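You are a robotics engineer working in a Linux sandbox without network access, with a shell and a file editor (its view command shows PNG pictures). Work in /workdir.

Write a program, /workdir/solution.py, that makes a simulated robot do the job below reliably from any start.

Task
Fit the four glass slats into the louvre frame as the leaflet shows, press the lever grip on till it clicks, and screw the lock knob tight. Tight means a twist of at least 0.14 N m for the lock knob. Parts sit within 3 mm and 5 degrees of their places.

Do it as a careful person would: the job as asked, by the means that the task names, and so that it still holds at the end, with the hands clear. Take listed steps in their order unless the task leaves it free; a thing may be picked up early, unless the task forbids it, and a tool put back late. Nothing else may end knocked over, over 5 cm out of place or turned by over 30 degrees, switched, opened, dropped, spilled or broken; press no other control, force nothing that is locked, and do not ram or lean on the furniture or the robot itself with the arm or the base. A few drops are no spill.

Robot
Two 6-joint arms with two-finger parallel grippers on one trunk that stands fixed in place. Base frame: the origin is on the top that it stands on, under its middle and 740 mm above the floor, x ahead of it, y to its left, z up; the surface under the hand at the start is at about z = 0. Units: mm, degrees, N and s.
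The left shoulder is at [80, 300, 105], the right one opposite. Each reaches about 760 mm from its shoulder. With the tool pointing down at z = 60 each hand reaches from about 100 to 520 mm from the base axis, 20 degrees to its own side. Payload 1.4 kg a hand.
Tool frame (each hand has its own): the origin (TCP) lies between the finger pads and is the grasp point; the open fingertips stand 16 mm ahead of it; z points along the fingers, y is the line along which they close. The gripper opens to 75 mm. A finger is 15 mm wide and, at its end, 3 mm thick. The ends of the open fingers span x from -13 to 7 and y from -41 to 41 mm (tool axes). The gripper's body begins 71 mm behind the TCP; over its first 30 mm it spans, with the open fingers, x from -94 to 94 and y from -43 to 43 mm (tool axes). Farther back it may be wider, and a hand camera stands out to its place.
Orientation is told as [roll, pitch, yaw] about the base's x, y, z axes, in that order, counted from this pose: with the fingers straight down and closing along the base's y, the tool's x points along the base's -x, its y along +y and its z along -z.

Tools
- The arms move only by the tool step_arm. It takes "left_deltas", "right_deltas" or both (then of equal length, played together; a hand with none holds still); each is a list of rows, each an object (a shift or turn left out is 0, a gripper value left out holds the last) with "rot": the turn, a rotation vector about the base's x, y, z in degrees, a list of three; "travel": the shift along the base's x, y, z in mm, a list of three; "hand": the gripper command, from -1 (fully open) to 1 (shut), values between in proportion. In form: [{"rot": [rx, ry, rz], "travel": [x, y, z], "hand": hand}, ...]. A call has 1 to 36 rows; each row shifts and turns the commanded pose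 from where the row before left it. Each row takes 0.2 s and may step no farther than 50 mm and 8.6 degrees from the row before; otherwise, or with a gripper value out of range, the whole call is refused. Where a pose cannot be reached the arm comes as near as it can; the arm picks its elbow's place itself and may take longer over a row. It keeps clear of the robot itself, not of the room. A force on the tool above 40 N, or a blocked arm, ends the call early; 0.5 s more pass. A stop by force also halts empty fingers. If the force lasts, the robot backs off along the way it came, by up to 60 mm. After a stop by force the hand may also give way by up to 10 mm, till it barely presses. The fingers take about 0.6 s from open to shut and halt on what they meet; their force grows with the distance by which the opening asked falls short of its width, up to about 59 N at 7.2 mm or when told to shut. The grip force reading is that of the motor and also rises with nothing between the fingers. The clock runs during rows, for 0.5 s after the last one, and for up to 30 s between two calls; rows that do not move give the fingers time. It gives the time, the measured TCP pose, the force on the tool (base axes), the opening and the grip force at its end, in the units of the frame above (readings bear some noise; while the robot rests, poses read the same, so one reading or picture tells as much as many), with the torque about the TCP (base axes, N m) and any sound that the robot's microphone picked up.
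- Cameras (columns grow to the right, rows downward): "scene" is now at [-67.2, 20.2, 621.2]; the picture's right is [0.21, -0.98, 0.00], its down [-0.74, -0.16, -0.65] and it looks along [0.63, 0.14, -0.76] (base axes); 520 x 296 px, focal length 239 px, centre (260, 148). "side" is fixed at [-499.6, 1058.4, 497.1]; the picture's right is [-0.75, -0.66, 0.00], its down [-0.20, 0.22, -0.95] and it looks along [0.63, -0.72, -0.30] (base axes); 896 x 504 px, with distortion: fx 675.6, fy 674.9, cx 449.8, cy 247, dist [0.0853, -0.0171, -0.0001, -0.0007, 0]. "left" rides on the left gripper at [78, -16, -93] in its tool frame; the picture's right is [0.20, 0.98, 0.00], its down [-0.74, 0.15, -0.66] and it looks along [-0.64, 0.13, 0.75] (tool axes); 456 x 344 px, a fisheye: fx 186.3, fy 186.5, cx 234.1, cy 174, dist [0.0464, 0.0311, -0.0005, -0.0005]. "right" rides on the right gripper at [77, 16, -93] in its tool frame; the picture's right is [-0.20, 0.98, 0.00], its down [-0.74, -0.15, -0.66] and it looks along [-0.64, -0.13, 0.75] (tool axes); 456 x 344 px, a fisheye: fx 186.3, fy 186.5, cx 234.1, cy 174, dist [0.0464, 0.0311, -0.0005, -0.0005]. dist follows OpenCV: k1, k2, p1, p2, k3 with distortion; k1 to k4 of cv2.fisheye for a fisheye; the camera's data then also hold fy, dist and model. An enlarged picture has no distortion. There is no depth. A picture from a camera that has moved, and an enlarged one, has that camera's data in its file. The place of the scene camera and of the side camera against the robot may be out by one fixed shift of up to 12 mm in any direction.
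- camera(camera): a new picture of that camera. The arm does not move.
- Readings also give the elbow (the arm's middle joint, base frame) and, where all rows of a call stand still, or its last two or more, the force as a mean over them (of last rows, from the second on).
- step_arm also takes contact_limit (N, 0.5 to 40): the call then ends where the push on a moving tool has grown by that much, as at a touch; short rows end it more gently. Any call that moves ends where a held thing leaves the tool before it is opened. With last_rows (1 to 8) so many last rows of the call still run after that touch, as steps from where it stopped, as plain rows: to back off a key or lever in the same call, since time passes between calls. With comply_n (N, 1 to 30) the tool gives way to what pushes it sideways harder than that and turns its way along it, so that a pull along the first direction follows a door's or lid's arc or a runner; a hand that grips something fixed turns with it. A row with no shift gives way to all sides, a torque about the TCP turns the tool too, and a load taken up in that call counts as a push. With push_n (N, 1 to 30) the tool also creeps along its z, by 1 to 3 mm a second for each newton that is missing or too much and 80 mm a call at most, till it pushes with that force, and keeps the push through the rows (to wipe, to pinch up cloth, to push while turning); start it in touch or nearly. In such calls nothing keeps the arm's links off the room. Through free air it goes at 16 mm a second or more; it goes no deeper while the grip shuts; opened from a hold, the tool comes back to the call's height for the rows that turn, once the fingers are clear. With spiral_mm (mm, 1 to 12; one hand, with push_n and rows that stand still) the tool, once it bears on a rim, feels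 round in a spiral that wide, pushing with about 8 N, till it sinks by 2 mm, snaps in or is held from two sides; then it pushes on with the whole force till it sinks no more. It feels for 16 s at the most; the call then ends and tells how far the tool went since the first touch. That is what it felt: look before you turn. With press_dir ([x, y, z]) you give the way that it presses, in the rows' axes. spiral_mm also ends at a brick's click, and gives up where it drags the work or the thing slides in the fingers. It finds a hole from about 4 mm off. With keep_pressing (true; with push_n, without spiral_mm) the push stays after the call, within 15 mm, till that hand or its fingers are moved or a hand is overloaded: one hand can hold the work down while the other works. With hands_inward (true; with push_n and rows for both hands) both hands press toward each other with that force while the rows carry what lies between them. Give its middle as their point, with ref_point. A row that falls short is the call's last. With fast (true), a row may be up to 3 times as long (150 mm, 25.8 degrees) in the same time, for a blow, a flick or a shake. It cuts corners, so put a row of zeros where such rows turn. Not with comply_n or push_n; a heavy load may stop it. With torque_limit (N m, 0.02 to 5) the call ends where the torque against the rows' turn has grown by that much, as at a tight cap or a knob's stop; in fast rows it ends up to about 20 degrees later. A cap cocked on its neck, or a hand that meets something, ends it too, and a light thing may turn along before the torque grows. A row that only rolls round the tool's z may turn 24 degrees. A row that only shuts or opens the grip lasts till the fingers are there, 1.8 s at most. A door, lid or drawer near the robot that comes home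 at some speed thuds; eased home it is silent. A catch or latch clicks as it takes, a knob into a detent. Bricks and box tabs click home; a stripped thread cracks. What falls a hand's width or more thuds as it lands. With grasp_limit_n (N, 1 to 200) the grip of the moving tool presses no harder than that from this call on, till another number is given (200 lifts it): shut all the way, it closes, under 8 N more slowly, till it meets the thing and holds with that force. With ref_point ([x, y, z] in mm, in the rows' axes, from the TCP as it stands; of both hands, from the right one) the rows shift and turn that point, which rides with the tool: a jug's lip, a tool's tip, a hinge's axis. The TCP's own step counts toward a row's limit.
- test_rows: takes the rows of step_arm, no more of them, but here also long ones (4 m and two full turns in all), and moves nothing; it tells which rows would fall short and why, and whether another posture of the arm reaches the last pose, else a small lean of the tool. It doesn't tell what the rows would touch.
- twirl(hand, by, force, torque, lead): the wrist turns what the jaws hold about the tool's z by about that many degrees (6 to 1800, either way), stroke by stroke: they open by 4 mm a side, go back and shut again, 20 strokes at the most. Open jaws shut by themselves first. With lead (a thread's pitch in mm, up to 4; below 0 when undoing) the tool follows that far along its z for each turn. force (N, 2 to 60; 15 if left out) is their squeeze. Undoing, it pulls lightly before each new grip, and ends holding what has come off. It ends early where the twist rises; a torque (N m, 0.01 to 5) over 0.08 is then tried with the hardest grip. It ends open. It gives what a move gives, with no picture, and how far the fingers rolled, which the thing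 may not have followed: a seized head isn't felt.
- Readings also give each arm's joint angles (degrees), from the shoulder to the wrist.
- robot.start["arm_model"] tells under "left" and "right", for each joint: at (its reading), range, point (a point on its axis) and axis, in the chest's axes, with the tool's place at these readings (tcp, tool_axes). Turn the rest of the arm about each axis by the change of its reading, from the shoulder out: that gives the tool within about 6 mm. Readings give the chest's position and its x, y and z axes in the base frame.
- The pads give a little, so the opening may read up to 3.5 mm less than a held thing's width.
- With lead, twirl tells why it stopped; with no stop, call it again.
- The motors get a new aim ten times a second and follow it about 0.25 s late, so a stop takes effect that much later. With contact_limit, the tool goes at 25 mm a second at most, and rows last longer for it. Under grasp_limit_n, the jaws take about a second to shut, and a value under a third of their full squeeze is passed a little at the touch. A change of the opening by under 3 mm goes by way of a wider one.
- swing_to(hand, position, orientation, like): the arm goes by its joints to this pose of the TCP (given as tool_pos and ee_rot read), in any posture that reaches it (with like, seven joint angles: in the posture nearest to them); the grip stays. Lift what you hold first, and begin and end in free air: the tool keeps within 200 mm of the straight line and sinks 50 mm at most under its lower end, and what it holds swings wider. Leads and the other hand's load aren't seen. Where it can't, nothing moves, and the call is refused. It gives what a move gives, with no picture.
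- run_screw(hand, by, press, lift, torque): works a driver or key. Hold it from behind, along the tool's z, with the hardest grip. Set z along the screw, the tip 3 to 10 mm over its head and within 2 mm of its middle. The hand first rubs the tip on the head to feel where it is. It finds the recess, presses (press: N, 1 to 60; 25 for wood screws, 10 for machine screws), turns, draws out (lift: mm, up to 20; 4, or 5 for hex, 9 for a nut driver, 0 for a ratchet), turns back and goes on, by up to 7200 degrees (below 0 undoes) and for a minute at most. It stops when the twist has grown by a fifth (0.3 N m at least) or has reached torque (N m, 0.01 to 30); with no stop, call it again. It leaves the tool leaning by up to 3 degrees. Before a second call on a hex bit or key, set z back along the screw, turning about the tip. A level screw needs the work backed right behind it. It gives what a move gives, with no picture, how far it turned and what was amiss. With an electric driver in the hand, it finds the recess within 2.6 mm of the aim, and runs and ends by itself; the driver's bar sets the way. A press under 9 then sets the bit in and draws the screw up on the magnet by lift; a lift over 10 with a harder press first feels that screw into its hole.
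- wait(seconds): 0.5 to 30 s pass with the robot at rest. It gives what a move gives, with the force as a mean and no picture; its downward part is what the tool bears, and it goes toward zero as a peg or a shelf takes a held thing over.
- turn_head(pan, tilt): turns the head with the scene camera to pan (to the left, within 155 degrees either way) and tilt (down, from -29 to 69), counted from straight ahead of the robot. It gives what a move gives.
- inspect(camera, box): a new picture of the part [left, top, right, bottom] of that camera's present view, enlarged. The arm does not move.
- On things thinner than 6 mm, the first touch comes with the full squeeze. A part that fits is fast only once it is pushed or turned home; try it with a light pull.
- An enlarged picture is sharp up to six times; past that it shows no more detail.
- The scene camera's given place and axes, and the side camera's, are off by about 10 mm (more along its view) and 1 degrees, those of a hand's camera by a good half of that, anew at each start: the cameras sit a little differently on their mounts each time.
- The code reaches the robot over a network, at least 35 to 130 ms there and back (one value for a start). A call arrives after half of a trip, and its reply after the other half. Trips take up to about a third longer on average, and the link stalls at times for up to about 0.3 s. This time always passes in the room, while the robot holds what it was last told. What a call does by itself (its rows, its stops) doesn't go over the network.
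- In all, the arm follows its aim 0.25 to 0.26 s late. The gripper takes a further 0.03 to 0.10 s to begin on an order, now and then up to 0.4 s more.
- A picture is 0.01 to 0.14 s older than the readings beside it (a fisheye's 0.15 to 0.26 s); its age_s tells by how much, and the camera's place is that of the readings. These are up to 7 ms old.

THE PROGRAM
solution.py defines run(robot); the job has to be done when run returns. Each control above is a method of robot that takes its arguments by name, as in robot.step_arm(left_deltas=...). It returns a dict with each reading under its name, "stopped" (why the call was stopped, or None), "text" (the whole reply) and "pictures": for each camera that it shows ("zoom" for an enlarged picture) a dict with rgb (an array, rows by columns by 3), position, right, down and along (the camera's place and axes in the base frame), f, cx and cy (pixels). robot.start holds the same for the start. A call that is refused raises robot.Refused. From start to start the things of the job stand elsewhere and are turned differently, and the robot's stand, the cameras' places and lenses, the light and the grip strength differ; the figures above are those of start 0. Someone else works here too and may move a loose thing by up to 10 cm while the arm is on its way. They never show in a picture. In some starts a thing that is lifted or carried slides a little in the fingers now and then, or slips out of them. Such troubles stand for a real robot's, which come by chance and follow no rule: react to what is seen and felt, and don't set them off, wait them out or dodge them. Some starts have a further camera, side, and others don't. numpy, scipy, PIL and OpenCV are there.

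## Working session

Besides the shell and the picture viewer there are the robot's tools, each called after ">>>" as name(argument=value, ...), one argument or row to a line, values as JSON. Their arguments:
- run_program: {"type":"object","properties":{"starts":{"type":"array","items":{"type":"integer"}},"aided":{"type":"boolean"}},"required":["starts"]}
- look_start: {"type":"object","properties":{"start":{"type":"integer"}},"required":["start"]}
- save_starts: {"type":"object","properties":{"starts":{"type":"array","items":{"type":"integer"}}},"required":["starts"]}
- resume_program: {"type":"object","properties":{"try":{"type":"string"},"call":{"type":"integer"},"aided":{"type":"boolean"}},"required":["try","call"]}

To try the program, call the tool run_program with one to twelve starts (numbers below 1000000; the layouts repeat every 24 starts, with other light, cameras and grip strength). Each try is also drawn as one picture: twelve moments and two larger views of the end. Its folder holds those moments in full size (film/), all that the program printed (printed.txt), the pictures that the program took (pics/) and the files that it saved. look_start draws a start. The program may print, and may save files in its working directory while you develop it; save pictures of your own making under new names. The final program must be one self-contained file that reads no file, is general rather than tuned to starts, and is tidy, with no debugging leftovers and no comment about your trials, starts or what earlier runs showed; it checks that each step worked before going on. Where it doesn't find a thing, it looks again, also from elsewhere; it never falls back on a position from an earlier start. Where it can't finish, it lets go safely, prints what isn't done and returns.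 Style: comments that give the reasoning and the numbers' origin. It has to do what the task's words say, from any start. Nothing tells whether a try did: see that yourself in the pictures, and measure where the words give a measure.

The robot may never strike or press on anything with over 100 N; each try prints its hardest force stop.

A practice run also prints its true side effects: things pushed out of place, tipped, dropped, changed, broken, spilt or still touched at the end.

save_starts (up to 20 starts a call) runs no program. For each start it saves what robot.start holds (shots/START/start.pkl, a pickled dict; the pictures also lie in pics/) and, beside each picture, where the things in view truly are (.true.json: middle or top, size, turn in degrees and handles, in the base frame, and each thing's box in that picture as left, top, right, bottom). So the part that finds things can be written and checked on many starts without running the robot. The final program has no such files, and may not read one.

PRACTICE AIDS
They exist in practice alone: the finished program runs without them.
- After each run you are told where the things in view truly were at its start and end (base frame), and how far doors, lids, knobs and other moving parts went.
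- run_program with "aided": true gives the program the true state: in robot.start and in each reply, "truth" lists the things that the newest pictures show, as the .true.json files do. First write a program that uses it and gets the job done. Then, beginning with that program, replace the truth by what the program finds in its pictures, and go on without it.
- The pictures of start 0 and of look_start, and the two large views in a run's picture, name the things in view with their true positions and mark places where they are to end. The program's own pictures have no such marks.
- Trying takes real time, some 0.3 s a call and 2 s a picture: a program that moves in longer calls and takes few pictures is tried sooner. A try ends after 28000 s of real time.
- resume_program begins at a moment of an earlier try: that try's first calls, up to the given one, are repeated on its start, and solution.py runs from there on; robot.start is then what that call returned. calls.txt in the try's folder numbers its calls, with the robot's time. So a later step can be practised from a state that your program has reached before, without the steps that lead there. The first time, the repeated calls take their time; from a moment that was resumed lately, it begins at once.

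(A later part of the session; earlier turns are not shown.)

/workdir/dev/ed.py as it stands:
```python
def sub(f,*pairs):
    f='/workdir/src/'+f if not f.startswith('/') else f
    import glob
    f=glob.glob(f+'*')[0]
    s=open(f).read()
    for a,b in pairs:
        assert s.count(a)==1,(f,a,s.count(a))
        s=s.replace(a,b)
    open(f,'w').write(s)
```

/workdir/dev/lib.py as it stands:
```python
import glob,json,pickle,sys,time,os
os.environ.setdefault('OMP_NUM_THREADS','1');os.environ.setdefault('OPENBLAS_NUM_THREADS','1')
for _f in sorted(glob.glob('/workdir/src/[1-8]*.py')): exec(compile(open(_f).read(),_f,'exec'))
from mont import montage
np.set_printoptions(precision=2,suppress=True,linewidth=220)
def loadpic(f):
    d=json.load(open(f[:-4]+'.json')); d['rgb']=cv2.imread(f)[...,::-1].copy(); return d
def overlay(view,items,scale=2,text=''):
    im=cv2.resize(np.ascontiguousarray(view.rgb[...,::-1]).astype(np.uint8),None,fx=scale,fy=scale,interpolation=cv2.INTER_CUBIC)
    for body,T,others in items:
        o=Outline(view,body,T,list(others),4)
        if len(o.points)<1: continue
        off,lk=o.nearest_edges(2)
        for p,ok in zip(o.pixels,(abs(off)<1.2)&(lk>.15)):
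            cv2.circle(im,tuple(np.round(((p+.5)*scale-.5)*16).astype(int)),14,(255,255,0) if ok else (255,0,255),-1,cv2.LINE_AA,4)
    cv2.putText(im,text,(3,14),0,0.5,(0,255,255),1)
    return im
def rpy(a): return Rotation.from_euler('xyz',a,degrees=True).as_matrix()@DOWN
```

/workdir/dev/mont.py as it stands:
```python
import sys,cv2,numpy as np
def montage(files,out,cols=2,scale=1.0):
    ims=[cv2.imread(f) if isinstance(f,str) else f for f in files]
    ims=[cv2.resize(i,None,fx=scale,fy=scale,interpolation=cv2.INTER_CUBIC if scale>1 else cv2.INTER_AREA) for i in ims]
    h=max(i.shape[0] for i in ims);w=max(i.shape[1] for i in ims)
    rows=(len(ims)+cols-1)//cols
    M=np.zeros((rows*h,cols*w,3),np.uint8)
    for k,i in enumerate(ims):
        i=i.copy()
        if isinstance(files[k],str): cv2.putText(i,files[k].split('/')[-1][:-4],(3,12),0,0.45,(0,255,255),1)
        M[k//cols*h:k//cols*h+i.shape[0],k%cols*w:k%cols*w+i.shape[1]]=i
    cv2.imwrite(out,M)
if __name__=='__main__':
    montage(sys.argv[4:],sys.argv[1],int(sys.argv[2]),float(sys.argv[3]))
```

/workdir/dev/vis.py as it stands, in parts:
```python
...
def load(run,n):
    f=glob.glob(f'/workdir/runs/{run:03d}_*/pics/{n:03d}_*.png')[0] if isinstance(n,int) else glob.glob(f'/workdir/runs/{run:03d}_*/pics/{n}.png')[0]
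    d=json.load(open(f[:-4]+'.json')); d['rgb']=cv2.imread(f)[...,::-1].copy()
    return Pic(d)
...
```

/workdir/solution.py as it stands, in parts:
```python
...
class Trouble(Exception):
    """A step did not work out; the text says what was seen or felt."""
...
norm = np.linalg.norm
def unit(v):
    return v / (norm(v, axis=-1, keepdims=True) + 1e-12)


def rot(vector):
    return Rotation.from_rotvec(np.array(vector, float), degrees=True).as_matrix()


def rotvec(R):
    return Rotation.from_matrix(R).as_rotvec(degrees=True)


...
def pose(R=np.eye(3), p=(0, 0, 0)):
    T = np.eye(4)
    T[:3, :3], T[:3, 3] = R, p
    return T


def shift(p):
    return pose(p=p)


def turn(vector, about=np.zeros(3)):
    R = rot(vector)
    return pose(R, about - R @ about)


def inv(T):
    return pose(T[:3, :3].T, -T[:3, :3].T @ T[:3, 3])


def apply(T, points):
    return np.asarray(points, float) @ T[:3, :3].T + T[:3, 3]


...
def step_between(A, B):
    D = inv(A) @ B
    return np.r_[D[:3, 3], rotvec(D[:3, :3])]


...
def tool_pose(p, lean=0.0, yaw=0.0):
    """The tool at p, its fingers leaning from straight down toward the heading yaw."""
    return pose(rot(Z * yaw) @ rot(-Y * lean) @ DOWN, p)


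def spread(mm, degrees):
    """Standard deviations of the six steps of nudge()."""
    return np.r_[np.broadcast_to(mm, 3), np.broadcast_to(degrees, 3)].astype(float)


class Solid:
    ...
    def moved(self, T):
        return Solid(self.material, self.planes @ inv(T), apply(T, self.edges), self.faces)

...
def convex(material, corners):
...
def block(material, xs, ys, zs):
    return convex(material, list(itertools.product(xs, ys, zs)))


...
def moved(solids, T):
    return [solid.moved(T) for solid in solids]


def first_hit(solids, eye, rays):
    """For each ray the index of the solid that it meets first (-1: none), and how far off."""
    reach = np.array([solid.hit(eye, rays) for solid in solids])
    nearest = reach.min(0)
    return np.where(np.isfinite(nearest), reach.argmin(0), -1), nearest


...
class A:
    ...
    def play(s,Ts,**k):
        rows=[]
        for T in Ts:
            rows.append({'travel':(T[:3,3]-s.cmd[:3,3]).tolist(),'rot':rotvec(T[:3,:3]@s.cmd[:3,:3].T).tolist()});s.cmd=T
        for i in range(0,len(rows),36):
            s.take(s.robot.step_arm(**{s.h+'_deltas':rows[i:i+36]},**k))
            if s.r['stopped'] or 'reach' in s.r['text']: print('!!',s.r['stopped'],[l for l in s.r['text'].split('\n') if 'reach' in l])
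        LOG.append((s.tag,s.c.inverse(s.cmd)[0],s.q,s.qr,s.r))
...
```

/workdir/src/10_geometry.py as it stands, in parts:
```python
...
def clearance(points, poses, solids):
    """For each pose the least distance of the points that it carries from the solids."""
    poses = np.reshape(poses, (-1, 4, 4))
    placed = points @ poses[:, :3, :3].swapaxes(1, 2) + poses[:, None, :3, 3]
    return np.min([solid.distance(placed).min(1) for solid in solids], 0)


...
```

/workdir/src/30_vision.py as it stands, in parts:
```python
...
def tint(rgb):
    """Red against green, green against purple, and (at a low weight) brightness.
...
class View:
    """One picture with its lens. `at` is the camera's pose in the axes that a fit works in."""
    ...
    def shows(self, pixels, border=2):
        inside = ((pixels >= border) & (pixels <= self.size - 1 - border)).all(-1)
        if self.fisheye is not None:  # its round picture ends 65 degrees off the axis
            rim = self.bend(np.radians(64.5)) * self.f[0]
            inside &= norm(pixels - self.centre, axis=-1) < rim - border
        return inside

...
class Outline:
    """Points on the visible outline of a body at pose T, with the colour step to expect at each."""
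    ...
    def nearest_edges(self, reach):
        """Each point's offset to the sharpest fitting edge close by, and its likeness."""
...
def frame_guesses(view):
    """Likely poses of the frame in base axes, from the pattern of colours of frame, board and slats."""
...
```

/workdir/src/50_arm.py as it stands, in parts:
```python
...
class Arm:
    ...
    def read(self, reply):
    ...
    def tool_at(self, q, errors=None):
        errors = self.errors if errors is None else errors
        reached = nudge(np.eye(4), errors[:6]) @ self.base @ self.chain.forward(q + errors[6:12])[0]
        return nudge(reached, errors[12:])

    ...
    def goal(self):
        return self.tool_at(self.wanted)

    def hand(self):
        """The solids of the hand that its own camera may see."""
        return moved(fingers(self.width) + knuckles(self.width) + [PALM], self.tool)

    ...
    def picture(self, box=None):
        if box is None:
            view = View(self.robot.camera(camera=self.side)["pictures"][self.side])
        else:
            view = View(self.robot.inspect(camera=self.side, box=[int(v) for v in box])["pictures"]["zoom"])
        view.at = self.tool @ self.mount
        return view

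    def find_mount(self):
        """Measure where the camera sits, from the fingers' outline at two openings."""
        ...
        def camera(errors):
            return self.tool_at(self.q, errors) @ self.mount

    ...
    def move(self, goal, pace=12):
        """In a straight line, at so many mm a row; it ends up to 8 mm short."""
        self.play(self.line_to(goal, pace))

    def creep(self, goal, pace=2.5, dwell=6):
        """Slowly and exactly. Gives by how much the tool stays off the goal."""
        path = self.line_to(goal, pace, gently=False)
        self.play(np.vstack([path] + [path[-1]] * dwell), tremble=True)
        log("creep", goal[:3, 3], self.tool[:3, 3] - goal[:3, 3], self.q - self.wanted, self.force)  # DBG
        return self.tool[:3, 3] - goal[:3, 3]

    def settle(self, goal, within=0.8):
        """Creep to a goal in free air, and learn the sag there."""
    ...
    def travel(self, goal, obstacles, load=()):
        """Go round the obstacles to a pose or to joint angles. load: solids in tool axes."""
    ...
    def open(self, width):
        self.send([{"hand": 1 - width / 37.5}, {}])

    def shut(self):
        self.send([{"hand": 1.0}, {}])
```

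```bash
cd /workdir && python3 - <<'E'
import sys; sys.path.insert(0,'/workdir/dev')
from ed import sub
sub('30',('''[((x, y, 79), "red") for x in (-113''','''[((x, y, 65), "red") for x in (-113'''),('''[((x, y, 79), "red") for x in (-60''','''[((x, y, 65), "red") for x in (-60'''),
('''((x, y, 100), "glass") for x in (-70, 0, 70)''','''((x, y, 85), "glass") for x in range(-75, 76, 25)'''),
("view.f[0] / 100","view.f[0] / 150"),("range(0, 360, 6)","range(0, 360, 10)"),("[:3]]","[:4]]"),
("0.6), 0.4).mean(1)","0.6), 0.5).mean(1)"))
sub('20',('''SLAT = [block''','''# The leaflet leans back behind the board; all along that side is kept clear.
LEAFLET = convex("vague", [(x, y, z) for x, z in ((195, 0), (275, 275), (450, 275), (450, 0)) for y in (-400, 260)])
GROUND = block("table", (-2000, 2000), (-2000, 2000), (-1000, 0))
SLAT = [block'''))
E
cat > src/60_bench.py <<'E'
# ---------------------------------------------------------------- the bench

class Bench:
    """Both arms, and what is known to stand where."""

    def __init__(self, robot):
        self.robot = robot
        self.arms = [Arm(robot, side) for side in ("left", "right")]
        self.racked = {y: shift([0, y, BOARD_TOP + SLAT_HALF[2]]) for y in RACK}
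        self.fitted = {}  # name: solids in the frame
        self.loose = {}  # name: solids that lie about
        self.busy = None  # the arm that is out of its parking place

    def things(self, but=None):
        """Everything but the frame itself and the thing named (a slat in the rack, by its y)."""
        solids = [SLAT[0].moved(T) for y, T in self.racked.items() if y != but]
        solids += [solid for name, body in {**self.fitted, **self.loose}.items() if name != but for solid in body]
        return FITTINGS + [TABLE] + solids

    def obstacles(self, but=None):
        return FRAME + [GROUND, LEAFLET] + self.things(but)

    def scenery(self, arm, but=None):
        return FRAME + self.things(but) + arm.hand()

    @staticmethod
    def parking(arm):
        """Folded, 200 mm over the table and turned away to its own side."""
        return np.array([-60.0, -12, 95, 60, 90, 0])

    def begin(self):
        for arm in self.arms:
            # A hand may start low among the parts. Straight up it gets only with some lean.
            wrist = apply(arm.goal, [-44, 0, 0]) - arm.chain.points[0]
            outward = turn(20 * unit(np.cross(wrist, Z)), arm.goal[:3, 3])
            arm.move(shift(Z * max(195 - arm.goal[2, 3], 0)) @ outward @ arm.goal)
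            arm.travel(self.parking(arm), [GROUND.moved(shift(Z * 140))])
        base = self.find_frame()
        for arm in self.arms:
            arm.base = base

    def find_frame(self):
        """The base in frame axes, to about 20 mm, from the head camera."""
        body = FRAME + [SLAT[0].moved(T) for T in self.racked.values()]
        for pan, tilt in ((12, 52), (-15, 52), (40, 52), (0, 40), (-40, 52)):
            self.robot.turn_head(pan=pan, tilt=tilt)
            view = View(self.robot.camera(camera="scene")["pictures"]["scene"])
            view.at = view.told
            for guess in frame_guesses(view):
                for prior in (spread(14, (1, 1, 4)), spread(5, 1)):
                    fit = Fit([view], body, guess, prior, moved(FITTINGS + [TABLE], guess), 3)
                    guess = fit.T
                log("frame", guess[:3, 3], fit.support)  # DBG
                if fit.support > 0.7 and fit.count > 100:
                    return inv(pose(rot(Z * rotvec(guess[:3, :3])[2]), guess[:3, 3] * [1, 1, 0]))
        raise Trouble("the louvre frame is not in sight")

    def park(self):
        if self.busy:
            self.busy.travel(self.parking(self.busy), self.obstacles())
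            self.busy = None

    def call(self, arm):
        if self.busy is not arm:
            self.park()
            self.busy = arm

    def calibrate(self, arm):
        """Measure the camera's mount, then the joints' offsets from several views of the frame."""
        arm.find_mount()
        self.call(arm)
        middle = apply(inv(arm.base), [0, -50, 0]) - arm.chain.points[0]
        heading = np.degrees(np.arctan2(middle[1], middle[0])) * arm.chain.axes[0, 2]
        seen = 0
        for swing, shoulder, bend, tilt, roll in ((0, -10, 75, 90, 0), (-10, 5, 70, 105, 25), (10, -15, 80, 78, -20),
                                                  (-15, 0, 60, 90, 0), (15, 10, 70, 90, 15), (0, -20, 60, 90, -30)):
            arm.travel(np.array([heading + swing, shoulder, 82 - shoulder, bend, tilt, roll]), self.obstacles())
            seen += arm.look(self.things()) is not None
            if seen == 3:
                return
        raise Trouble(f"the {arm.side} camera does not recognise the frame")

    def look(self, arm, held=(), but=None):
        """A picture that tells the arm anew where it is. held: solids in tool axes."""
        others = self.things(but) + moved(held, arm.tool)
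        return arm.look(others) or arm.look(others) or arm.picture()


E
cat > src/70_slats.py <<'E'
# ---------------------------------------------------------------- slats

SLAT_OPENING = 28  # leaves 11 mm to the slat and 13 mm to its neighbours in the rack
LOWER_CORNERS = np.array([[-1, 0, -1], [1, 0, -1]]) * SLAT_HALF
ENTRY = CHANNEL_TOP - CHANNEL_FLOOR  # how far a slat goes down in its channels


def raised(T, mm):
    return shift(Z * mm) @ T


def seat_of(slot):
    return shift([0, slot, CHANNEL_FLOOR + SLAT_HALF[2]])


def over_edge(grasp):
    """How far the tool has to rise from a grasp till its tips are 12 mm over the slat."""
    return SLAT_HALF[2] - grasp[2, 3] + 16 + 12


def plan_slat(bench, places):
    """The arm and the grasp (the tool in the slat's axes) that serve all these places of a slat.

    Best is a deep grasp over the centre of gravity; for far places the tool has to lean more
    and take hold nearer to the end.
    """
    choices = sorted(itertools.product(range(-60, 1, 15), range(10, 61, 10), (18, 12, 6), (0, 180)),
                     key=lambda c: -c[0] + 0.7 * abs(c[1] - 20) - 1.5 * c[2])
    grasps = np.array([turn(Z * yaw) @ tool_pose([x, 0, SLAT_HALF[2] - depth], lean)
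                       for x, lean, depth, yaw in choices])
    spare = {arm: np.min([arm.spare(place @ grasps) for place in places], 0) for arm in bench.arms}
    for index, grasp in enumerate(grasps):
        arm = max(bench.arms, key=lambda arm: spare[arm][index])
        if spare[arm][index] < 0:
            continue
        hull = arm.hull(SLAT_OPENING)
        if (clearance(hull, grasp, SLAT).min() > 8
                and clearance(hull, np.array(places) @ grasp, FRAME + [GROUND, LEAFLET]).min() > 8):
            log("plan", arm.side, choices[index], spare[arm][index])  # DBG
            return arm, grasp
    raise Trouble("no arm reaches both the slat and its channels")


def see_slat(bench, arm, view, guess, prior, but=None):
    """The pose of a slat near the guess, or None."""
    others = bench.scenery(arm, but)
    fit = Fit([view], SLAT, guess, prior, others, 3)
    green = share_of_glass(view, fit.T, others)
    log("slat", step_between(guess, fit.T), fit.support, fit.count, green, np.sqrt(np.diag(fit.doubt)))  # DBG
    return fit.T if fit.support > 0.55 and green > 0.6 else None


def share_of_glass(view, T, others):
    """How much of what would be seen of a slat at T is green."""
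    points = apply(T, np.mgrid[-0.9:0.9:13j, 0:1, -0.9:0.9:9j].reshape(3, -1).T * SLAT_HALF)
    eye, pixels = view.at[:3, 3], view.pixels(points)
    free = view.shows(pixels) & (first_hit(others, eye, unit(points - eye))[1] > norm(points - eye, axis=1))
    columns, rows = pixels[free].round().astype(int).T
    return (tint(view.rgb[rows, columns])[:, 0] < -0.08).sum() / max(free.sum(), 5)


def see_held_slat(bench, arm, held):
    """Look at the frame and at the slat in the fingers; gives the slat's pose in tool axes."""
    if arm.width < 1:
        raise Trouble("the slat has left the fingers")
    view = bench.look(arm, moved(SLAT, held))
    # The pads keep it in their plane, but within that it may slide and swing.
    for slide, swing in ((2, 1.5), (10, 8)):
        slat = see_slat(bench, arm, view, arm.tool @ held, spread((slide, 0.4, slide), (0.5, swing, 0.4)))
        if slat is not None:
            return inv(arm.tool) @ slat
    raise Trouble("the slat is not seen in the fingers")


def take_slat(bench, groove, slot):
    """Lift the slat out of its groove; gives the arm and the slat's pose in tool axes."""
    slat, seat = bench.racked[groove], seat_of(slot)
    arm, grasp = plan_slat(bench, [slat, raised(slat, 46), raised(seat, ENTRY + 16), seat])
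    bench.call(arm)
    arm.open(SLAT_OPENING)
    arm.travel(raised(slat @ grasp, over_edge(grasp) + 6), bench.obstacles())
    arm.settle(raised(slat @ grasp, over_edge(grasp)), within=3)
    # It can slide along the groove and lean about its foot.
    foot = np.eye(6)
    foot[1, 3] = -np.radians(SLAT_HALF[2])
    slat = see_slat(bench, arm, bench.look(arm), slat, foot @ spread((4, 0.7, 0.5), (1.5, 0.2, 0.4)) @ foot.T, groove)
    if slat is None:
        del bench.racked[groove]
        raise Trouble("no slat stands in this groove")
    slat = shift([slat[0, 3], groove, BOARD_TOP + SLAT_HALF[2]])  # the closing fingers set it upright
    arm.settle(raised(slat @ grasp, over_edge(grasp)), within=2)
    arm.settle(slat @ grasp, within=1.5)
    arm.shut()
    log("width", arm.width, arm.reply[arm.side + "_grip_force"])  # DBG
    held = inv(arm.tool) @ slat
    del bench.racked[groove]
    arm.creep(raised(arm.goal, 40), pace=4, dwell=0)
    heights = [mm for mm in range(0, 81, 10) if arm.spare(raised(arm.goal, mm)) > 0]
    arm.move(raised(arm.goal, max(heights, default=0)))
    return arm, held


def insert_slat(bench, arm, held, slot):
    """Line the slat up over its channels and lower it to their floor."""
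    seat = seat_of(slot)
    for height in (12, 6, 6, 6, 6):
        above = raised(seat, ENTRY + height)
        arm.settle(above @ inv(held), within=0.8 if height == 6 else 3)
        held = see_held_slat(bench, arm, held)
        off = apply(arm.tool @ held, LOWER_CORNERS) - apply(above, LOWER_CORNERS)
        log("off", *off)  # DBG
        if height == 6 and abs(off[:, :2]).max() < 1.2:
            break
    for height in (ENTRY - 10, ENTRY - 28, ENTRY - 48, ENTRY - 68, -2):
        if arm.creep(raised(seat, height) @ inv(held), dwell=3)[2] > 6:
            arm.creep(raised(seat, ENTRY + 12) @ inv(held), pace=5, dwell=0)
            raise Trouble("the slat does not go down its channels")
    return held


def fit_slat(bench, slot):
    if not bench.racked:
        raise Trouble("no slat is left in the rack")
    arm, held = take_slat(bench, max(bench.racked), slot)
    unloaded, seat = arm.lead, seat_of(slot)
    held = see_held_slat(bench, arm, held)
    arm.travel(raised(seat, ENTRY + 24) @ inv(held), bench.obstacles(), moved(SLAT, held))
    held = insert_slat(bench, arm, held, slot)
    arm.lead = unloaded
    arm.play([arm.q] * 4, tremble=True)
    arm.open(SLAT_OPENING)
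    bench.fitted[slot] = moved(SLAT, seat)
    arm.creep(raised(arm.goal, over_edge(inv(held)) + 6), pace=5, dwell=0)
    slat = see_slat(bench, arm, bench.look(arm), seat, spread((2, 0.7, 4), (0.7, 2, 0.4)), slot)
    if slat is None or norm(slat[:3, 3] - seat[:3, 3]) > 2.5:
        raise Trouble("the slat does not sit on the floor of its channels")


E
cat > src/90_run.py <<'E'
def run(robot):
    bench = Bench(robot)
    bench.begin()
    for arm in bench.arms[::-1]:
        bench.calibrate(arm)
    for slot in SLOTS:
        fit_slat(bench, slot)
    bench.park()
E
cat > dev/harness.py <<'E'


# ======== development harness
import pickle, os, traceback, time as _time
np.set_printoptions(precision=2, suppress=True, linewidth=250)
_S = {'n': 0, 't': 0, 'fit': 0, 'lines': [], 'rec': [], 'truth': {}, 'dir': '.', 'echo': False}
def log(*a):
    s = '%d %.0fs f%d ' % (_S['n'], _S['t'], _S['fit']) + ' '.join('%.2f' % x if isinstance(x, (float, np.floating)) else str(np.array(x)) if isinstance(x, list) else str(x) for x in a)
    _S['lines'].append(s)
    if _S['echo']: print(s)
_fit = Fit.__init__
def _overlay(self, *a, **k):
    _fit(self, *a, **k); _S['fit'] += 1
    if not _S.get('draw'): return
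    lo, hi = _S['draw']
    if not lo <= _S['fit'] <= hi: return
    for n, view in enumerate(self.views):
        sc = 1.5
        im = cv2.resize(np.ascontiguousarray(view.rgb[..., ::-1]).astype(np.uint8), None, fx=sc, fy=sc, interpolation=cv2.INTER_CUBIC)
        o = Outline(view, self.body, self.T, self.others, 5)
        if len(o.points):
            off, lk = o.nearest_edges(2)
            for p, ok in zip(o.pixels, (abs(off) < 1.2) & (lk > .15)):
                cv2.circle(im, tuple(np.round(((p + .5) * sc - .5) * 16).astype(int)), 14, (255, 255, 0) if ok else (255, 0, 255), -1, cv2.LINE_AA, 4)
        cv2.putText(im, 'call %d sup %.2f' % (_S['n'], self.support), (120, 14), 0, .5, (0, 255, 255), 1)
        cv2.imwrite('%s/f%03d%s.png' % (_S['dir'], _S['fit'], 'bcd'[n - 1] if n else ''), im)
Fit.__init__ = _overlay
class _Rec:
    def __init__(s, r):
        s._r = r; s.start = r.start; s.Refused = r.Refused; s._keep('start', {}, r.start)
    def _keep(s, name, k, r):
        d = dict(r)
        d['pictures'] = {c: {**p, 'rgb': cv2.imencode('.png', np.asarray(p['rgb'], np.uint8))[1]} for c, p in (r.get('pictures') or {}).items()}
        _S['rec'].append((name, k, d))
    def __getattr__(s, name):
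        def call(**k):
            r = getattr(s._r, name)(**k); _S['n'] += 1; _S['t'] = r.get('time', _S['t'])
            if not _S['echo']: s._keep(name, k, r)
            for t in r.get('truth') or []: _S['truth'][t['name']] = t
            odd = [l for l in r['text'].split('\n') if not l.startswith(('time', 'left_', 'right_', 'chest', 'head pan', 'left joints', 'right joints'))]
            if odd and name not in ('camera', 'inspect'): log('TEXT', name, ' | '.join(odd))
            return r
        return call
_run = run
def run(robot):
    try:
        _run(_Rec(robot))
    except Exception:
        log(traceback.format_exc()); print('EXC at call', _S['n'], traceback.format_exc()[-250:])
    finally:
        if not _S['echo']:
            open('log.txt', 'w').write('\n'.join(_S['lines']) + '\n'); pickle.dump(_S['rec'], open('rec.pkl', 'wb'))
E
cat > dev/build.py <<'E'
import glob,sys,re,time,shutil
s=''.join(open(f).read() for f in sorted(glob.glob('/workdir/src/*.py')))
if 'final' in sys.argv: s=''.join(l for l in s.splitlines(True) if '# DBG' not in l)
else:
    for f in sys.argv[1:]: s+='\n'+open(f).read()
    s+=open('/workdir/dev/harness.py').read()
compile(s,'s','exec');open('/workdir/solution.py','w').write(s)
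n=max(int(d.split('/')[-1][:3]) for d in glob.glob('/workdir/runs/[0-9]*'))+1
open('/workdir/dev/versions/%03d.py'%n,'w').write(s);print('built for run',n,len(s.splitlines()),'lines')
E
cat > dev/replay.py <<'E'
"""replay.py RUNDIR lo hi [cur]: replays the recorded replies; draws fits lo..hi into /tmp/ov"""
import sys,os,pickle,cv2,glob,shutil
os.environ['OPENBLAS_NUM_THREADS']='1'
d=glob.glob('/workdir/runs/'+sys.argv[1])[0];lo,hi=map(int,sys.argv[2:4])
src='/workdir/solution.py' if 'cur' in sys.argv else '/workdir/dev/versions/%s.py'%max(v[:3] for v in os.listdir('/workdir/dev/versions') if v[:3]<=os.path.basename(d)[:3])
G={};exec(compile(open(src).read(),src,'exec'),G)
rec=pickle.load(open(d+'/rec.pkl','rb'))
def dec(r): return {**r,'pictures':{c:{**p,'rgb':cv2.imdecode(p['rgb'],1)} for c,p in r['pictures'].items()}}
shutil.rmtree('/tmp/ov',ignore_errors=True);os.makedirs('/tmp/ov')
S=G['_S'];S.update(echo=True,draw=(lo,hi),dir='/tmp/ov')
fits={};f0=G['Fit'].__init__
def keep(self,*a,**k):
    f0(self,*a,**k)
    if lo<=S['fit']<=hi:
        sol=lambda L:[s.__dict__ for s in L]
        fits[S['fit']]={**self.__dict__,'views':[dict(v.__dict__) for v in self.views],'body':sol(self.body),'others':sol(self.others),'truth':dict(S['truth'])}
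G['Fit'].__init__=keep
G['print']=lambda *a:S['fit']>=lo and 'q' not in sys.argv and print(*a)
class R:
    class Refused(Exception): pass
    start=dec(rec[0][2]);i=0
    def __getattr__(s,name):
        def call(**k):
            s.i+=1
            if s.i>=len(rec) or rec[s.i][0]!=name or S['fit']>=hi:
                if S['fit']<hi: print('replay ends/diverges at',s.i,name)
                raise SystemExit
            return dec(rec[s.i][2])
        return call
try: G['run'](R())
except SystemExit: pass
pickle.dump(fits,open('/tmp/fits.pkl','wb'))
from mont import montage
F=sorted(glob.glob('/tmp/ov/*.png'))
if F: montage(F[:12],'/tmp/a.png',min(len(F),2 if len(F)<5 else 3),1 if len(F)<5 else .75)
E
mkdir -p dev/versions; sed -i 's/^from mont import/def log(*a): print(*a)\nfrom mont import/' dev/lib.py
cat > /tmp/p1.py <<'E'
import sys; sys.path.insert(0,'/workdir/dev')
from lib import *
class R: start=pickle.load(open('/workdir/shots/0/start.pkl','rb'))
b=Bench(R)
print(b.arms[0].tool_at(b.parking(0)),b.arms[1].tool_at(b.parking(0)),len(b.arms[0].hull(28)))
for s in(-20,-10,10): print(b.arms[0].tool_at(np.array([0,s,82-s,75,90,0]))[:3,2:].T)
for fx in(315,365):
  for fy in(90,140,190,240,290):
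    print(fx,fy);t=time.time()
    for a in b.arms: a.base=shift([-fx,-fy,0])
    for g,s in zip(RACK,SLOTS):
        slat,seat=b.racked[g],seat_of(s)
        try: plan_slat(b,[slat, raised(slat, 46), raised(seat, ENTRY + 16), seat])
        except Trouble as e: print(e)
print(time.time()-t)
E
python3 /tmp/p1.py
```

```text
[[ -0.4   -0.87   0.3  215.28]
 [ -0.69   0.5    0.52 568.86]
 [ -0.6   -0.    -0.8  234.24]
 [  0.     0.     0.     1.  ]] [[  -0.4     0.87    0.3   215.19]
 [   0.69    0.5    -0.52 -568.85]
 [  -0.6     0.     -0.8   234.22]
 [   0.      0.      0.      1.  ]] 286
[[  0.39  -0.    -0.92]
 [277.38 299.95 208.19]]
[[  0.39  -0.    -0.92]
 [321.83 299.95 220.11]]
[[  0.39  -0.    -0.92]
 [413.52 299.95 220.12]]
315 90
plan left (-15, 50, 18, 0) 11.013234868478676
plan right (-15, 60, 6, 0) 6.4876000484729275
plan right (0, 40, 18, 0) 9.45569429753425
plan right (0, 20, 18, 0) 0.011062751098108947
315 140
plan left (0, 30, 18, 0) 2.38574813859114
plan left (-15, 50, 18, 0) 13.521133115830807
plan right (-15, 50, 18, 0) 10.114064437476998
plan right (0, 30, 18, 0) 4.560276381770123
315 190
plan left (0, 20, 18, 0) 3.4149097896564626
plan left (0, 30, 18, 0) 4.630756397123122
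plan left (0, 40, 18, 0) 0.3536567802597723
plan right (0, 40, 18, 0) 7.54287309142309
315 240
plan left (0, 20, 18, 0) 7.965376162252767
plan left (0, 20, 18, 0) 4.753794568828027
plan left (0, 30, 18, 0) 6.543564231767263
plan left (0, 40, 18, 0) 5.617234691857078
315 290
plan left (0, 20, 18, 0) 7.0137960405178745
plan left (0, 20, 18, 0) 8.342821214775228
plan left (0, 20, 18, 0) 5.973471090454012
plan left (0, 30, 18, 0) 8.226539648448878
365 90
plan left (-15, 50, 18, 0) 3.3569492106786853
plan right (-15, 60, 6, 0) 10.365762769070727
plan right (0, 40, 18, 0) 10.627650781763563
plan right (0, 30, 18, 0) 10.419845492794579
365 140
plan left (0, 40, 18, 0) 14.29667259492291
plan left (-15, 50, 18, 0) 10.152710505575058
plan right (-15, 50, 18, 0) 14.152113848049126
plan right (0, 30, 18, 0) 3.5587870020134744
365 190
plan left (0, 30, 18, 0) 12.365324496380026
plan left (0, 40, 18, 0) 16.29811389698294
plan left (-15, 50, 18, 0) 15.50697690341753
plan right (0, 40, 18, 0) 8.16581909711266
365 240
plan left (0, 20, 18, 0) 8.307653242228398
plan left (0, 30, 18, 0) 13.755583095780565
plan left (0, 30, 18, 0) 1.5504909947717351
plan left (-15, 50, 18, 0) 20.075488552198927
365 290
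plan left (0, 20, 18, 0) 7.297694304382546
plan left (0, 20, 18, 0) 9.227444648187557
plan left (0, 20, 18, 0) 1.1916760273321643
plan left (0, 30, 18, 0) 4.56650446600662
1.1452524662017822
```

```bash
cd /workdir && sed -i 's/\[-60.0, -12, 95, 60, 90, 0\]/[-60.0, -20, 102, 78, 90, 0]/' src/60_bench.py && python3 dev/build.py
```

```text
built for run 12 1077 lines
```

>>> run_program(
  starts=[4,2],
  aided=true,
)

```text
start 4: the program ran to its end; ended at 41 s after 15 calls; force stops 0; side effects: none; picture: runs/012_start4/film.png
truly, at the start (base frame, mm): glass slat middle [315.0, 40.0, 62.0], turned -90.0 degrees; glass slat middle [315.0, -3.0, 62.0], turned -90.0 degrees; glass slat middle [315.0, -46.0, 62.0], turned -90.0 degrees; glass slat middle [315.0, -89.0, 62.0], turned -90.0 degrees; lever grip middle [195.0, 564.0, 32.0], turned 35.0 degrees; lock knob middle [338.0, 521.0, 21.0], turned -21.0 degrees; louvre frame middle [315.0, 290.0, 68.0], turned -90.0 degrees; louvre work board middle [335.0, 240.0, 17.0], turned -90.0 degrees; louvre leaflet middle [625.0, 259.0, 133.0], turned -89.0 degrees
truly, at the end (base frame, mm): glass slat middle [315.0, 40.0, 62.0], turned -90.0 degrees; glass slat middle [315.0, -3.0, 62.0], turned -90.0 degrees; glass slat middle [315.0, -46.0, 62.0], turned -90.0 degrees; glass slat middle [315.0, -89.0, 62.0], turned -90.0 degrees; lever grip middle [195.0, 564.0, 32.0], turned 35.0 degrees; lock knob middle [338.0, 521.0, 21.0], turned -21.0 degrees; louvre frame middle [315.0, 290.0, 68.0], turned -90.0 degrees; louvre work board middle [335.0, 240.0, 17.0], turned -90.0 degrees
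solution.py:430: RuntimeWarning: covariance is not symmetric positive-semidefinite.
  steps = random.multivariate_normal(middle, cover, 700)
EXC at call 15 n.T
                                                                     ~~~~~~~~~~~~~~~~~^~~~~~~~
ValueError: matmul: Input operand 1 has a mismatch in its core dimension 0, with gufunc signature (n?,k),(k,m?)->(n?,m?) (size 6 is different from 18)

start 2: the program ran to its end; ended at 21 s after 10 calls; force stops 0; side effects: none; picture: runs/012_start2/film.png
truly, at the start (base frame, mm): glass slat middle [365.0, -60.0, 62.0], turned -90.0 degrees; glass slat middle [365.0, -103.0, 62.0], turned -90.0 degrees; glass slat middle [365.0, -146.0, 62.0], turned -90.0 degrees; glass slat middle [365.0, -189.0, 62.0], turned -90.0 degrees; lever grip middle [311.0, 522.0, 20.0], turned 42.0 degrees; lock knob middle [286.0, 472.0, 21.0], turned 57.0 degrees; louvre frame middle [365.0, 190.0, 68.0], turned -90.0 degrees; tambi press work board middle [425.0, 520.0, -235.0], turned 0.0 degrees; louvre work board middle [385.0, 140.0, 17.0], turned -90.0 degrees
truly, at the end (base frame, mm): glass slat middle [365.0, -60.0, 62.0], turned -90.0 degrees; glass slat middle [365.0, -103.0, 62.0], turned -90.0 degrees; glass slat middle [365.0, -146.0, 62.0], turned -90.0 degrees; glass slat middle [365.0, -189.0, 62.0], turned -90.0 degrees; lever grip middle [311.0, 522.0, 20.0], turned 42.0 degrees; lock knob middle [286.0, 472.0, 21.0], turned 57.0 degrees; louvre frame middle [365.0, 190.0, 68.0], turned -90.0 degrees
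solution.py:430: RuntimeWarning: covariance is not symmetric positive-semidefinite.
  steps = random.multivariate_normal(middle, cover, 700)
EXC at call 10 n calibrate
    arm.find_mount()
    ~~~~~~~~~~~~~~^^
  File "solution.py", line 665, in find_mount
    raise Trouble(f"the {self.side} camera does not show its fingers clearly")
<run_path>.Trouble: the right camera does not show its fingers clearly
```

```bash
cd /workdir; cut -c1-220 runs/012_start4/log.txt | head -90
```

```text
6 19s f2 frame [324.9  291.91  -8.39] 0.78
10 24s f4 mount right [0.01 2.34 1.07 0.25 0.05 0.13] [0.79 0.75]
13 38s f7 look right [22.31  8.61 12.53 -3.69 -1.37  0.55] 0.67 155 [[1.36 0.   0.   0.   0.   0.  ]
 [0.   1.44 0.   0.   0.   0.  ]
 [0.   0.   1.32 0.   0.   0.  ]
 [0.   0.   0.   0.5  0.   0.  ]
 [0.   0.   0.   0.   0.46 0.  ]
 [0.   0.   0.   0.   0.   0.43]]
13 38s f10 look right [22.15  8.06 15.24 -3.73 -1.31  0.39] 0.68 121 [[1.55 0.   0.   0.   0.   0.  ]
 [0.   1.53 0.   0.   0.   0.  ]
 [0.   0.   1.53 0.   0.   0.  ]
 [0.   0.   0.   0.53 0.   0.  ]
 [0.   0.   0.   0.   0.55 0.  ]
 [0.   0.   0.   0.   0.   0.46]]
15 41s f13 look right [12.9   2.23 -3.14 -3.62 -0.02  2.22] 0.75 231 [[0.99 0.   0.   0.   0.   0.  ]
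 [0.   0.99 0.   0.   0.   0.  ]
 [0.   0.   0.79 0.   0.   0.  ]
 [0.   0.   0.   0.4  0.   0.  ]
 [0.   0.   0.   0.   0.35 0.  ]
 [0.   0.   0.   0.   0.   0.33]]
15 41s f13 Traceback (most recent call last):
  File "solution.py", line 1072, in run
    _run(_Rec(robot))
    ~~~~^^^^^^^^^^^^^
  File "solution.py", line 1022, in run
    bench.calibrate(arm)
    ~~~~~~~~~~~~~~~^^^^^
  File "solution.py", line 869, in calibrate
    seen += arm.look(self.things()) is not None
            ~~~~~~~~^^^^^^^^^^^^^^^
  File "solution.py", line 690, in look
    self.doubt = wider ** 2 * (self.doubt - gain @ prior @ gain.T) + gain @ fit.doubt @ gain.T
                                                                     ~~~~~~~~~~~~~~~~~^~~~~~~~
ValueError: matmul: Input operand 1 has a mismatch in its core dimension 0, with gufunc signature (n?,k),(k,m?)->(n?,m?) (size 6 is different from 18)
```

```bash
cd /workdir && cat runs/012_start2/log.txt | head -5; python3 dev/replay.py 012_start2 3 5 q; cp /tmp/ov/*.png /tmp/; python3 dev/replay.py 012_start4 3 13 q; python3 dev/mont.py /tmp/a.png 3 .75 /tmp/f003.png /tmp/f004.png /tmp/f005.png /tmp/ov/f003.png /tmp/ov/f007.png /tmp/ov/f013.png
```

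```text
6 16s f2 frame [364.05 185.26  -7.21] 0.88
10 20s f5 mount right [ 1.83 -1.64 -2.47 -0.21 -0.53 -0.1 ] [0.68 0.76]
10 20s f8 mount right [ 1.85 -1.65 -2.47 -0.22 -0.54 -0.09] [0.68 0.76]
10 20s f11 mount right [ 1.8  -1.64 -2.48 -0.21 -0.52 -0.1 ] [0.68 0.76]
10 20s f11 Traceback (most recent call last):/workdir/dev/versions/012.py:430: RuntimeWarning: covariance is not symmetric positive-semidefinite.
  steps = random.multivariate_normal(middle, cover, 700)
/workdir/dev/versions/012.py:430: RuntimeWarning: covariance is not symmetric positive-semidefinite.
  steps = random.multivariate_normal(middle, cover, 700)
```

View /tmp/a.png

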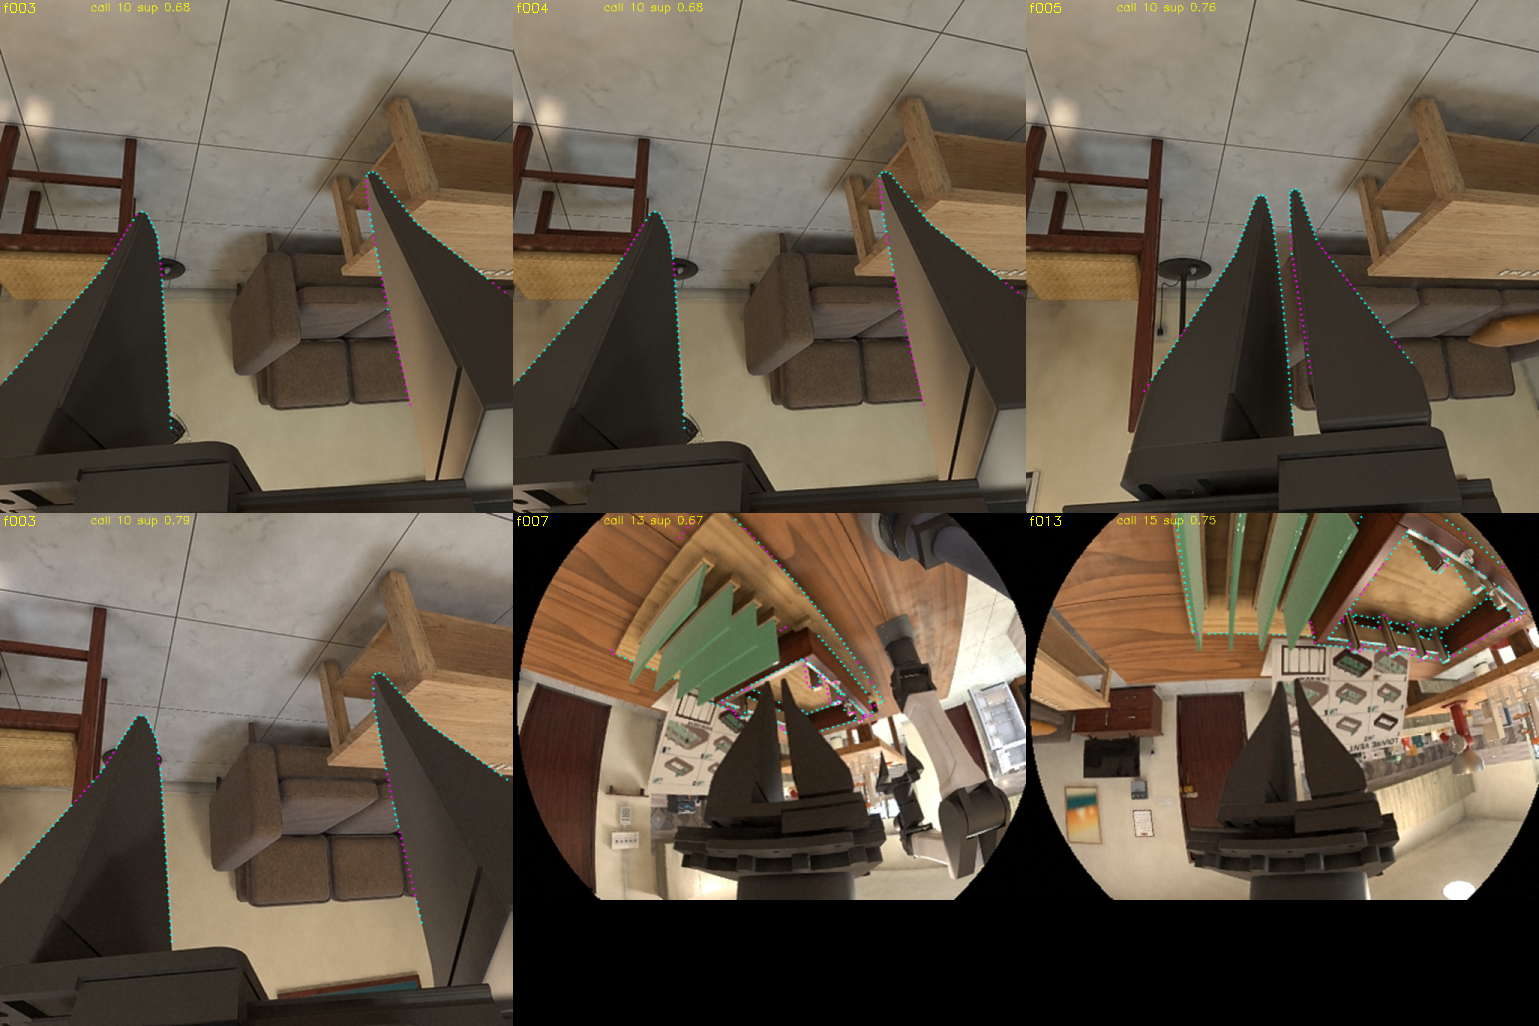

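```bash
cd /workdir && python3 - <<'E'
import sys; sys.path.insert(0,'/workdir/dev')
from ed import sub
sub('30',("np.sqrt(np.diag(np.linalg.inv(knowledge)))","np.linalg.inv(knowledge)"),
("others=(), spacing=4):","others=(), spacing=4, start=None):"),
("self.T, self.support, self.count, self.doubt = guess, 0.0, 0, prior","self.T = guess if start is None else start\n        self.support, self.count, self.doubt = 0.0, 0, prior"),
("""        fit = Fit([view], moved(body, inv(camera)), np.eye(4), prior, moved(others, inv(camera)) + carried)
""","""        fit = Fit([view], moved(body, inv(camera)), inv(guess) @ camera, prior,
                  moved(others, inv(camera)) + carried, start=np.eye(4))
"""),
("random.multivariate_normal(middle, cover, 700)",'random.multivariate_normal(middle, cover, 700, check_valid="ignore")'),
('''        if "brass" in (inner, outer) or {inner, outer} <= {"metal", "board", "table", "room"} and inner == "metal":''',
'''        if "brass" in (inner, outer) or inner in ("metal", "finger") and outer in ("board", "table", "room"):'''))
sub('50',("min(support) > 0.7","min(support) > 0.6"),("fit.support > 0.68 and","fit.support > 0.64 and"),('''        self.heard = ""
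''','''        self.calibrated = False
'''))
sub('60',("""        arm.find_mount()
        self.call(arm)
""","""        self.call(arm)
        arm.find_mount()
"""),("""            if seen == 3:
""","""            if seen == 3:
                arm.calibrated = True
"""))
sub('70',("""    arm, grasp = plan_slat(bench, [slat, raised(slat, 46), raised(seat, ENTRY + 16), seat])
""","""    places = [slat, raised(slat, 46), raised(seat, ENTRY + 24), seat]
    arm, grasp = plan_slat(bench, places)
    while not arm.calibrated:
        bench.calibrate(arm)
        arm, grasp = plan_slat(bench, places)
"""))
sub('90',("""    for arm in bench.arms[::-1]:
        bench.calibrate(arm)
""",""))
E
python3 dev/build.py
```

```text
built for run 13 1082 lines
```

>>> run_program(
  starts=[4,2],
  aided=true,
)

```text
start 4: the program ran to its end; ended at 50 s after 20 calls; force stops 0; side effects: none; picture: runs/013_start4/film.png
truly, at the start (base frame, mm): glass slat middle [315.0, 40.0, 62.0], turned -90.0 degrees; glass slat middle [315.0, -3.0, 62.0], turned -90.0 degrees; glass slat middle [315.0, -46.0, 62.0], turned -90.0 degrees; glass slat middle [315.0, -89.0, 62.0], turned -90.0 degrees; lever grip middle [195.0, 564.0, 32.0], turned 35.0 degrees; lock knob middle [338.0, 521.0, 21.0], turned -21.0 degrees; louvre frame middle [315.0, 290.0, 68.0], turned -90.0 degrees; louvre work board middle [335.0, 240.0, 17.0], turned -90.0 degrees; louvre leaflet middle [625.0, 259.0, 133.0], turned -89.0 degrees
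truly, at the end (base frame, mm): glass slat middle [315.0, 40.0, 62.0], turned -90.0 degrees; glass slat middle [315.0, -3.0, 62.0], turned -90.0 degrees; glass slat middle [315.0, -46.0, 62.0], turned -90.0 degrees; glass slat middle [315.0, -89.0, 62.0], turned -90.0 degrees; lever grip middle [195.0, 564.0, 32.0], turned 35.0 degrees; lock knob middle [338.0, 521.0, 21.0], turned -21.0 degrees; louvre work board middle [335.0, 240.0, 17.0], turned -90.0 degrees; louvre frame middle [315.0, 290.0, 68.0], turned -90.0 degrees; louvre leaflet middle [625.0, 259.0, 133.0], turned -89.0 degrees
EXC at call 20 d = take_slat(bench, max(bench.racked), slot)
                ~~~~~~~~~^^^^^^^^^^^^^^^^^^^^^^^^^^^^^^^^
  File "solution.py", line 975, in take_slat
    raise Trouble("no slat stands in this groove")
<run_path>.Trouble: no slat stands in this groove

start 2: the program ran to its end; ended at 53 s after 22 calls; force stops 0; side effects: none; picture: runs/013_start2/film.png
truly, at the start (base frame, mm): glass slat middle [365.0, -60.0, 62.0], turned -90.0 degrees; glass slat middle [365.0, -103.0, 62.0], turned -90.0 degrees; glass slat middle [365.0, -146.0, 62.0], turned -90.0 degrees; glass slat middle [365.0, -189.0, 62.0], turned -90.0 degrees; lever grip middle [311.0, 522.0, 20.0], turned 42.0 degrees; lock knob middle [286.0, 472.0, 21.0], turned 57.0 degrees; louvre frame middle [365.0, 190.0, 68.0], turned -90.0 degrees; tambi press work board middle [425.0, 520.0, -235.0], turned 0.0 degrees; louvre work board middle [385.0, 140.0, 17.0], turned -90.0 degrees
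truly, at the end (base frame, mm): glass slat middle [365.0, -60.0, 62.0], turned -90.0 degrees; glass slat middle [365.0, -103.0, 62.0], turned -90.0 degrees; glass slat middle [365.0, -146.0, 62.0], turned -90.0 degrees; glass slat middle [365.0, -189.0, 62.0], turned -90.0 degrees; lever grip middle [311.0, 522.0, 20.0], turned 42.0 degrees; lock knob middle [286.0, 472.0, 21.0], turned 57.0 degrees; louvre work board middle [385.0, 140.0, 17.0], turned -90.0 degrees; louvre frame middle [365.0, 190.0, 68.0], turned -90.0 degrees; louvre leaflet middle [665.0, 140.0, 133.0], turned -90.0 degrees
EXC at call 22 d = take_slat(bench, max(bench.racked), slot)
                ~~~~~~~~~^^^^^^^^^^^^^^^^^^^^^^^^^^^^^^^^
  File "solution.py", line 975, in take_slat
    raise Trouble("no slat stands in this groove")
<run_path>.Trouble: no slat stands in this groove
```

```bash
cd /workdir; cut -c1-200 runs/013_start4/log.txt | head -70
```

```text
6 19s f2 frame [324.97 291.92  -8.43] 0.78
6 19s f2 plan left (0, 20, 18, 0) 5.26
10 24s f5 mount left [ 1.99 -2.15 -8.81  0.02 -0.27 -0.15] [1.   0.86]
12 32s f7 look left [-3.13  1.1   4.44 -2.74  1.44 -2.2 ] 0.83 304 [0.88 0.87 0.67 0.18 0.15 0.08]
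14 35s f9 look left [-4.68 -1.98 -0.64  0.12 -0.35 -0.26] 0.89 271 [0.73 0.78 0.67 0.14 0.14 0.1 ]
16 40s f11 look left [ 0.54 -0.23 -0.84 -0.43  0.41  0.41] 0.86 376 [0.43 0.53 0.32 0.1  0.08 0.07]
16 40s f11 plan left (0, 20, 18, 0) 2.90
19 50s f11 creep [   0. -250.  140.] [-0.77 -0.61 -1.7 ] [ 0.14  0.33 -0.08  0.17  0.01  0.18] [ 0.8 -1.   0.8]
20 50s f12 look left [-0.34 -1.43  0.96  0.14  0.19  0.49] 0.79 235 [0.41 0.61 0.32 0.12 0.09 0.09]
20 50s f13 slat [ 0.3  -0.44  0.01  0.25 -0.   -0.24] 0.99 83 0.26 [0.43 0.29 0.46 0.36 0.19 0.11]
20 50s f13 Traceback (most recent call last):
  File "solution.py", line 1077, in run
    _run(_Rec(robot))
    ~~~~^^^^^^^^^^^^^
  File "solution.py", line 1029, in run
    fit_slat(bench, slot)
    ~~~~~~~~^^^^^^^^^^^^^
  File "solution.py", line 1010, in fit_slat
    arm, held = take_slat(bench, max(bench.racked), slot)
                ~~~~~~~~~^^^^^^^^^^^^^^^^^^^^^^^^^^^^^^^^
  File "solution.py", line 975, in take_slat
    raise Trouble("no slat stands in this groove")
<run_path>.Trouble: no slat stands in this groove
```

```bash
cd /workdir && python3 dev/replay.py 013_start4 7 13 q; python3 dev/mont.py /tmp/a.png 2 1 /tmp/ov/f007.png /tmp/ov/f011.png /tmp/ov/f012.png /tmp/ov/f013.png; python3 - <<'E'
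import cv2,glob
for r in('4','2'):
    a=cv2.imread(sorted(glob.glob(f'/workdir/runs/013_start{r}/pics/*left.png'))[-1]);print(a[60,210:260:3,::-1].tolist())
E
```

```text
[[48, 36, 22], [49, 35, 19], [58, 42, 23], [60, 43, 22], [68, 47, 27], [64, 45, 26], [60, 42, 23], [59, 41, 24], [57, 41, 24], [81, 60, 37], [88, 66, 44], [120, 111, 89], [124, 123, 99], [125, 126, 101], [125, 129, 100], [128, 131, 103], [93, 111, 80]]
[[61, 40, 16], [65, 40, 16], [67, 44, 22], [69, 47, 23], [69, 46, 25], [61, 40, 20], [56, 35, 15], [104, 72, 41], [77, 53, 24], [148, 141, 101], [152, 149, 105], [150, 149, 102], [148, 149, 102], [147, 149, 103], [112, 140, 86], [100, 139, 88], [100, 140, 88]]
```

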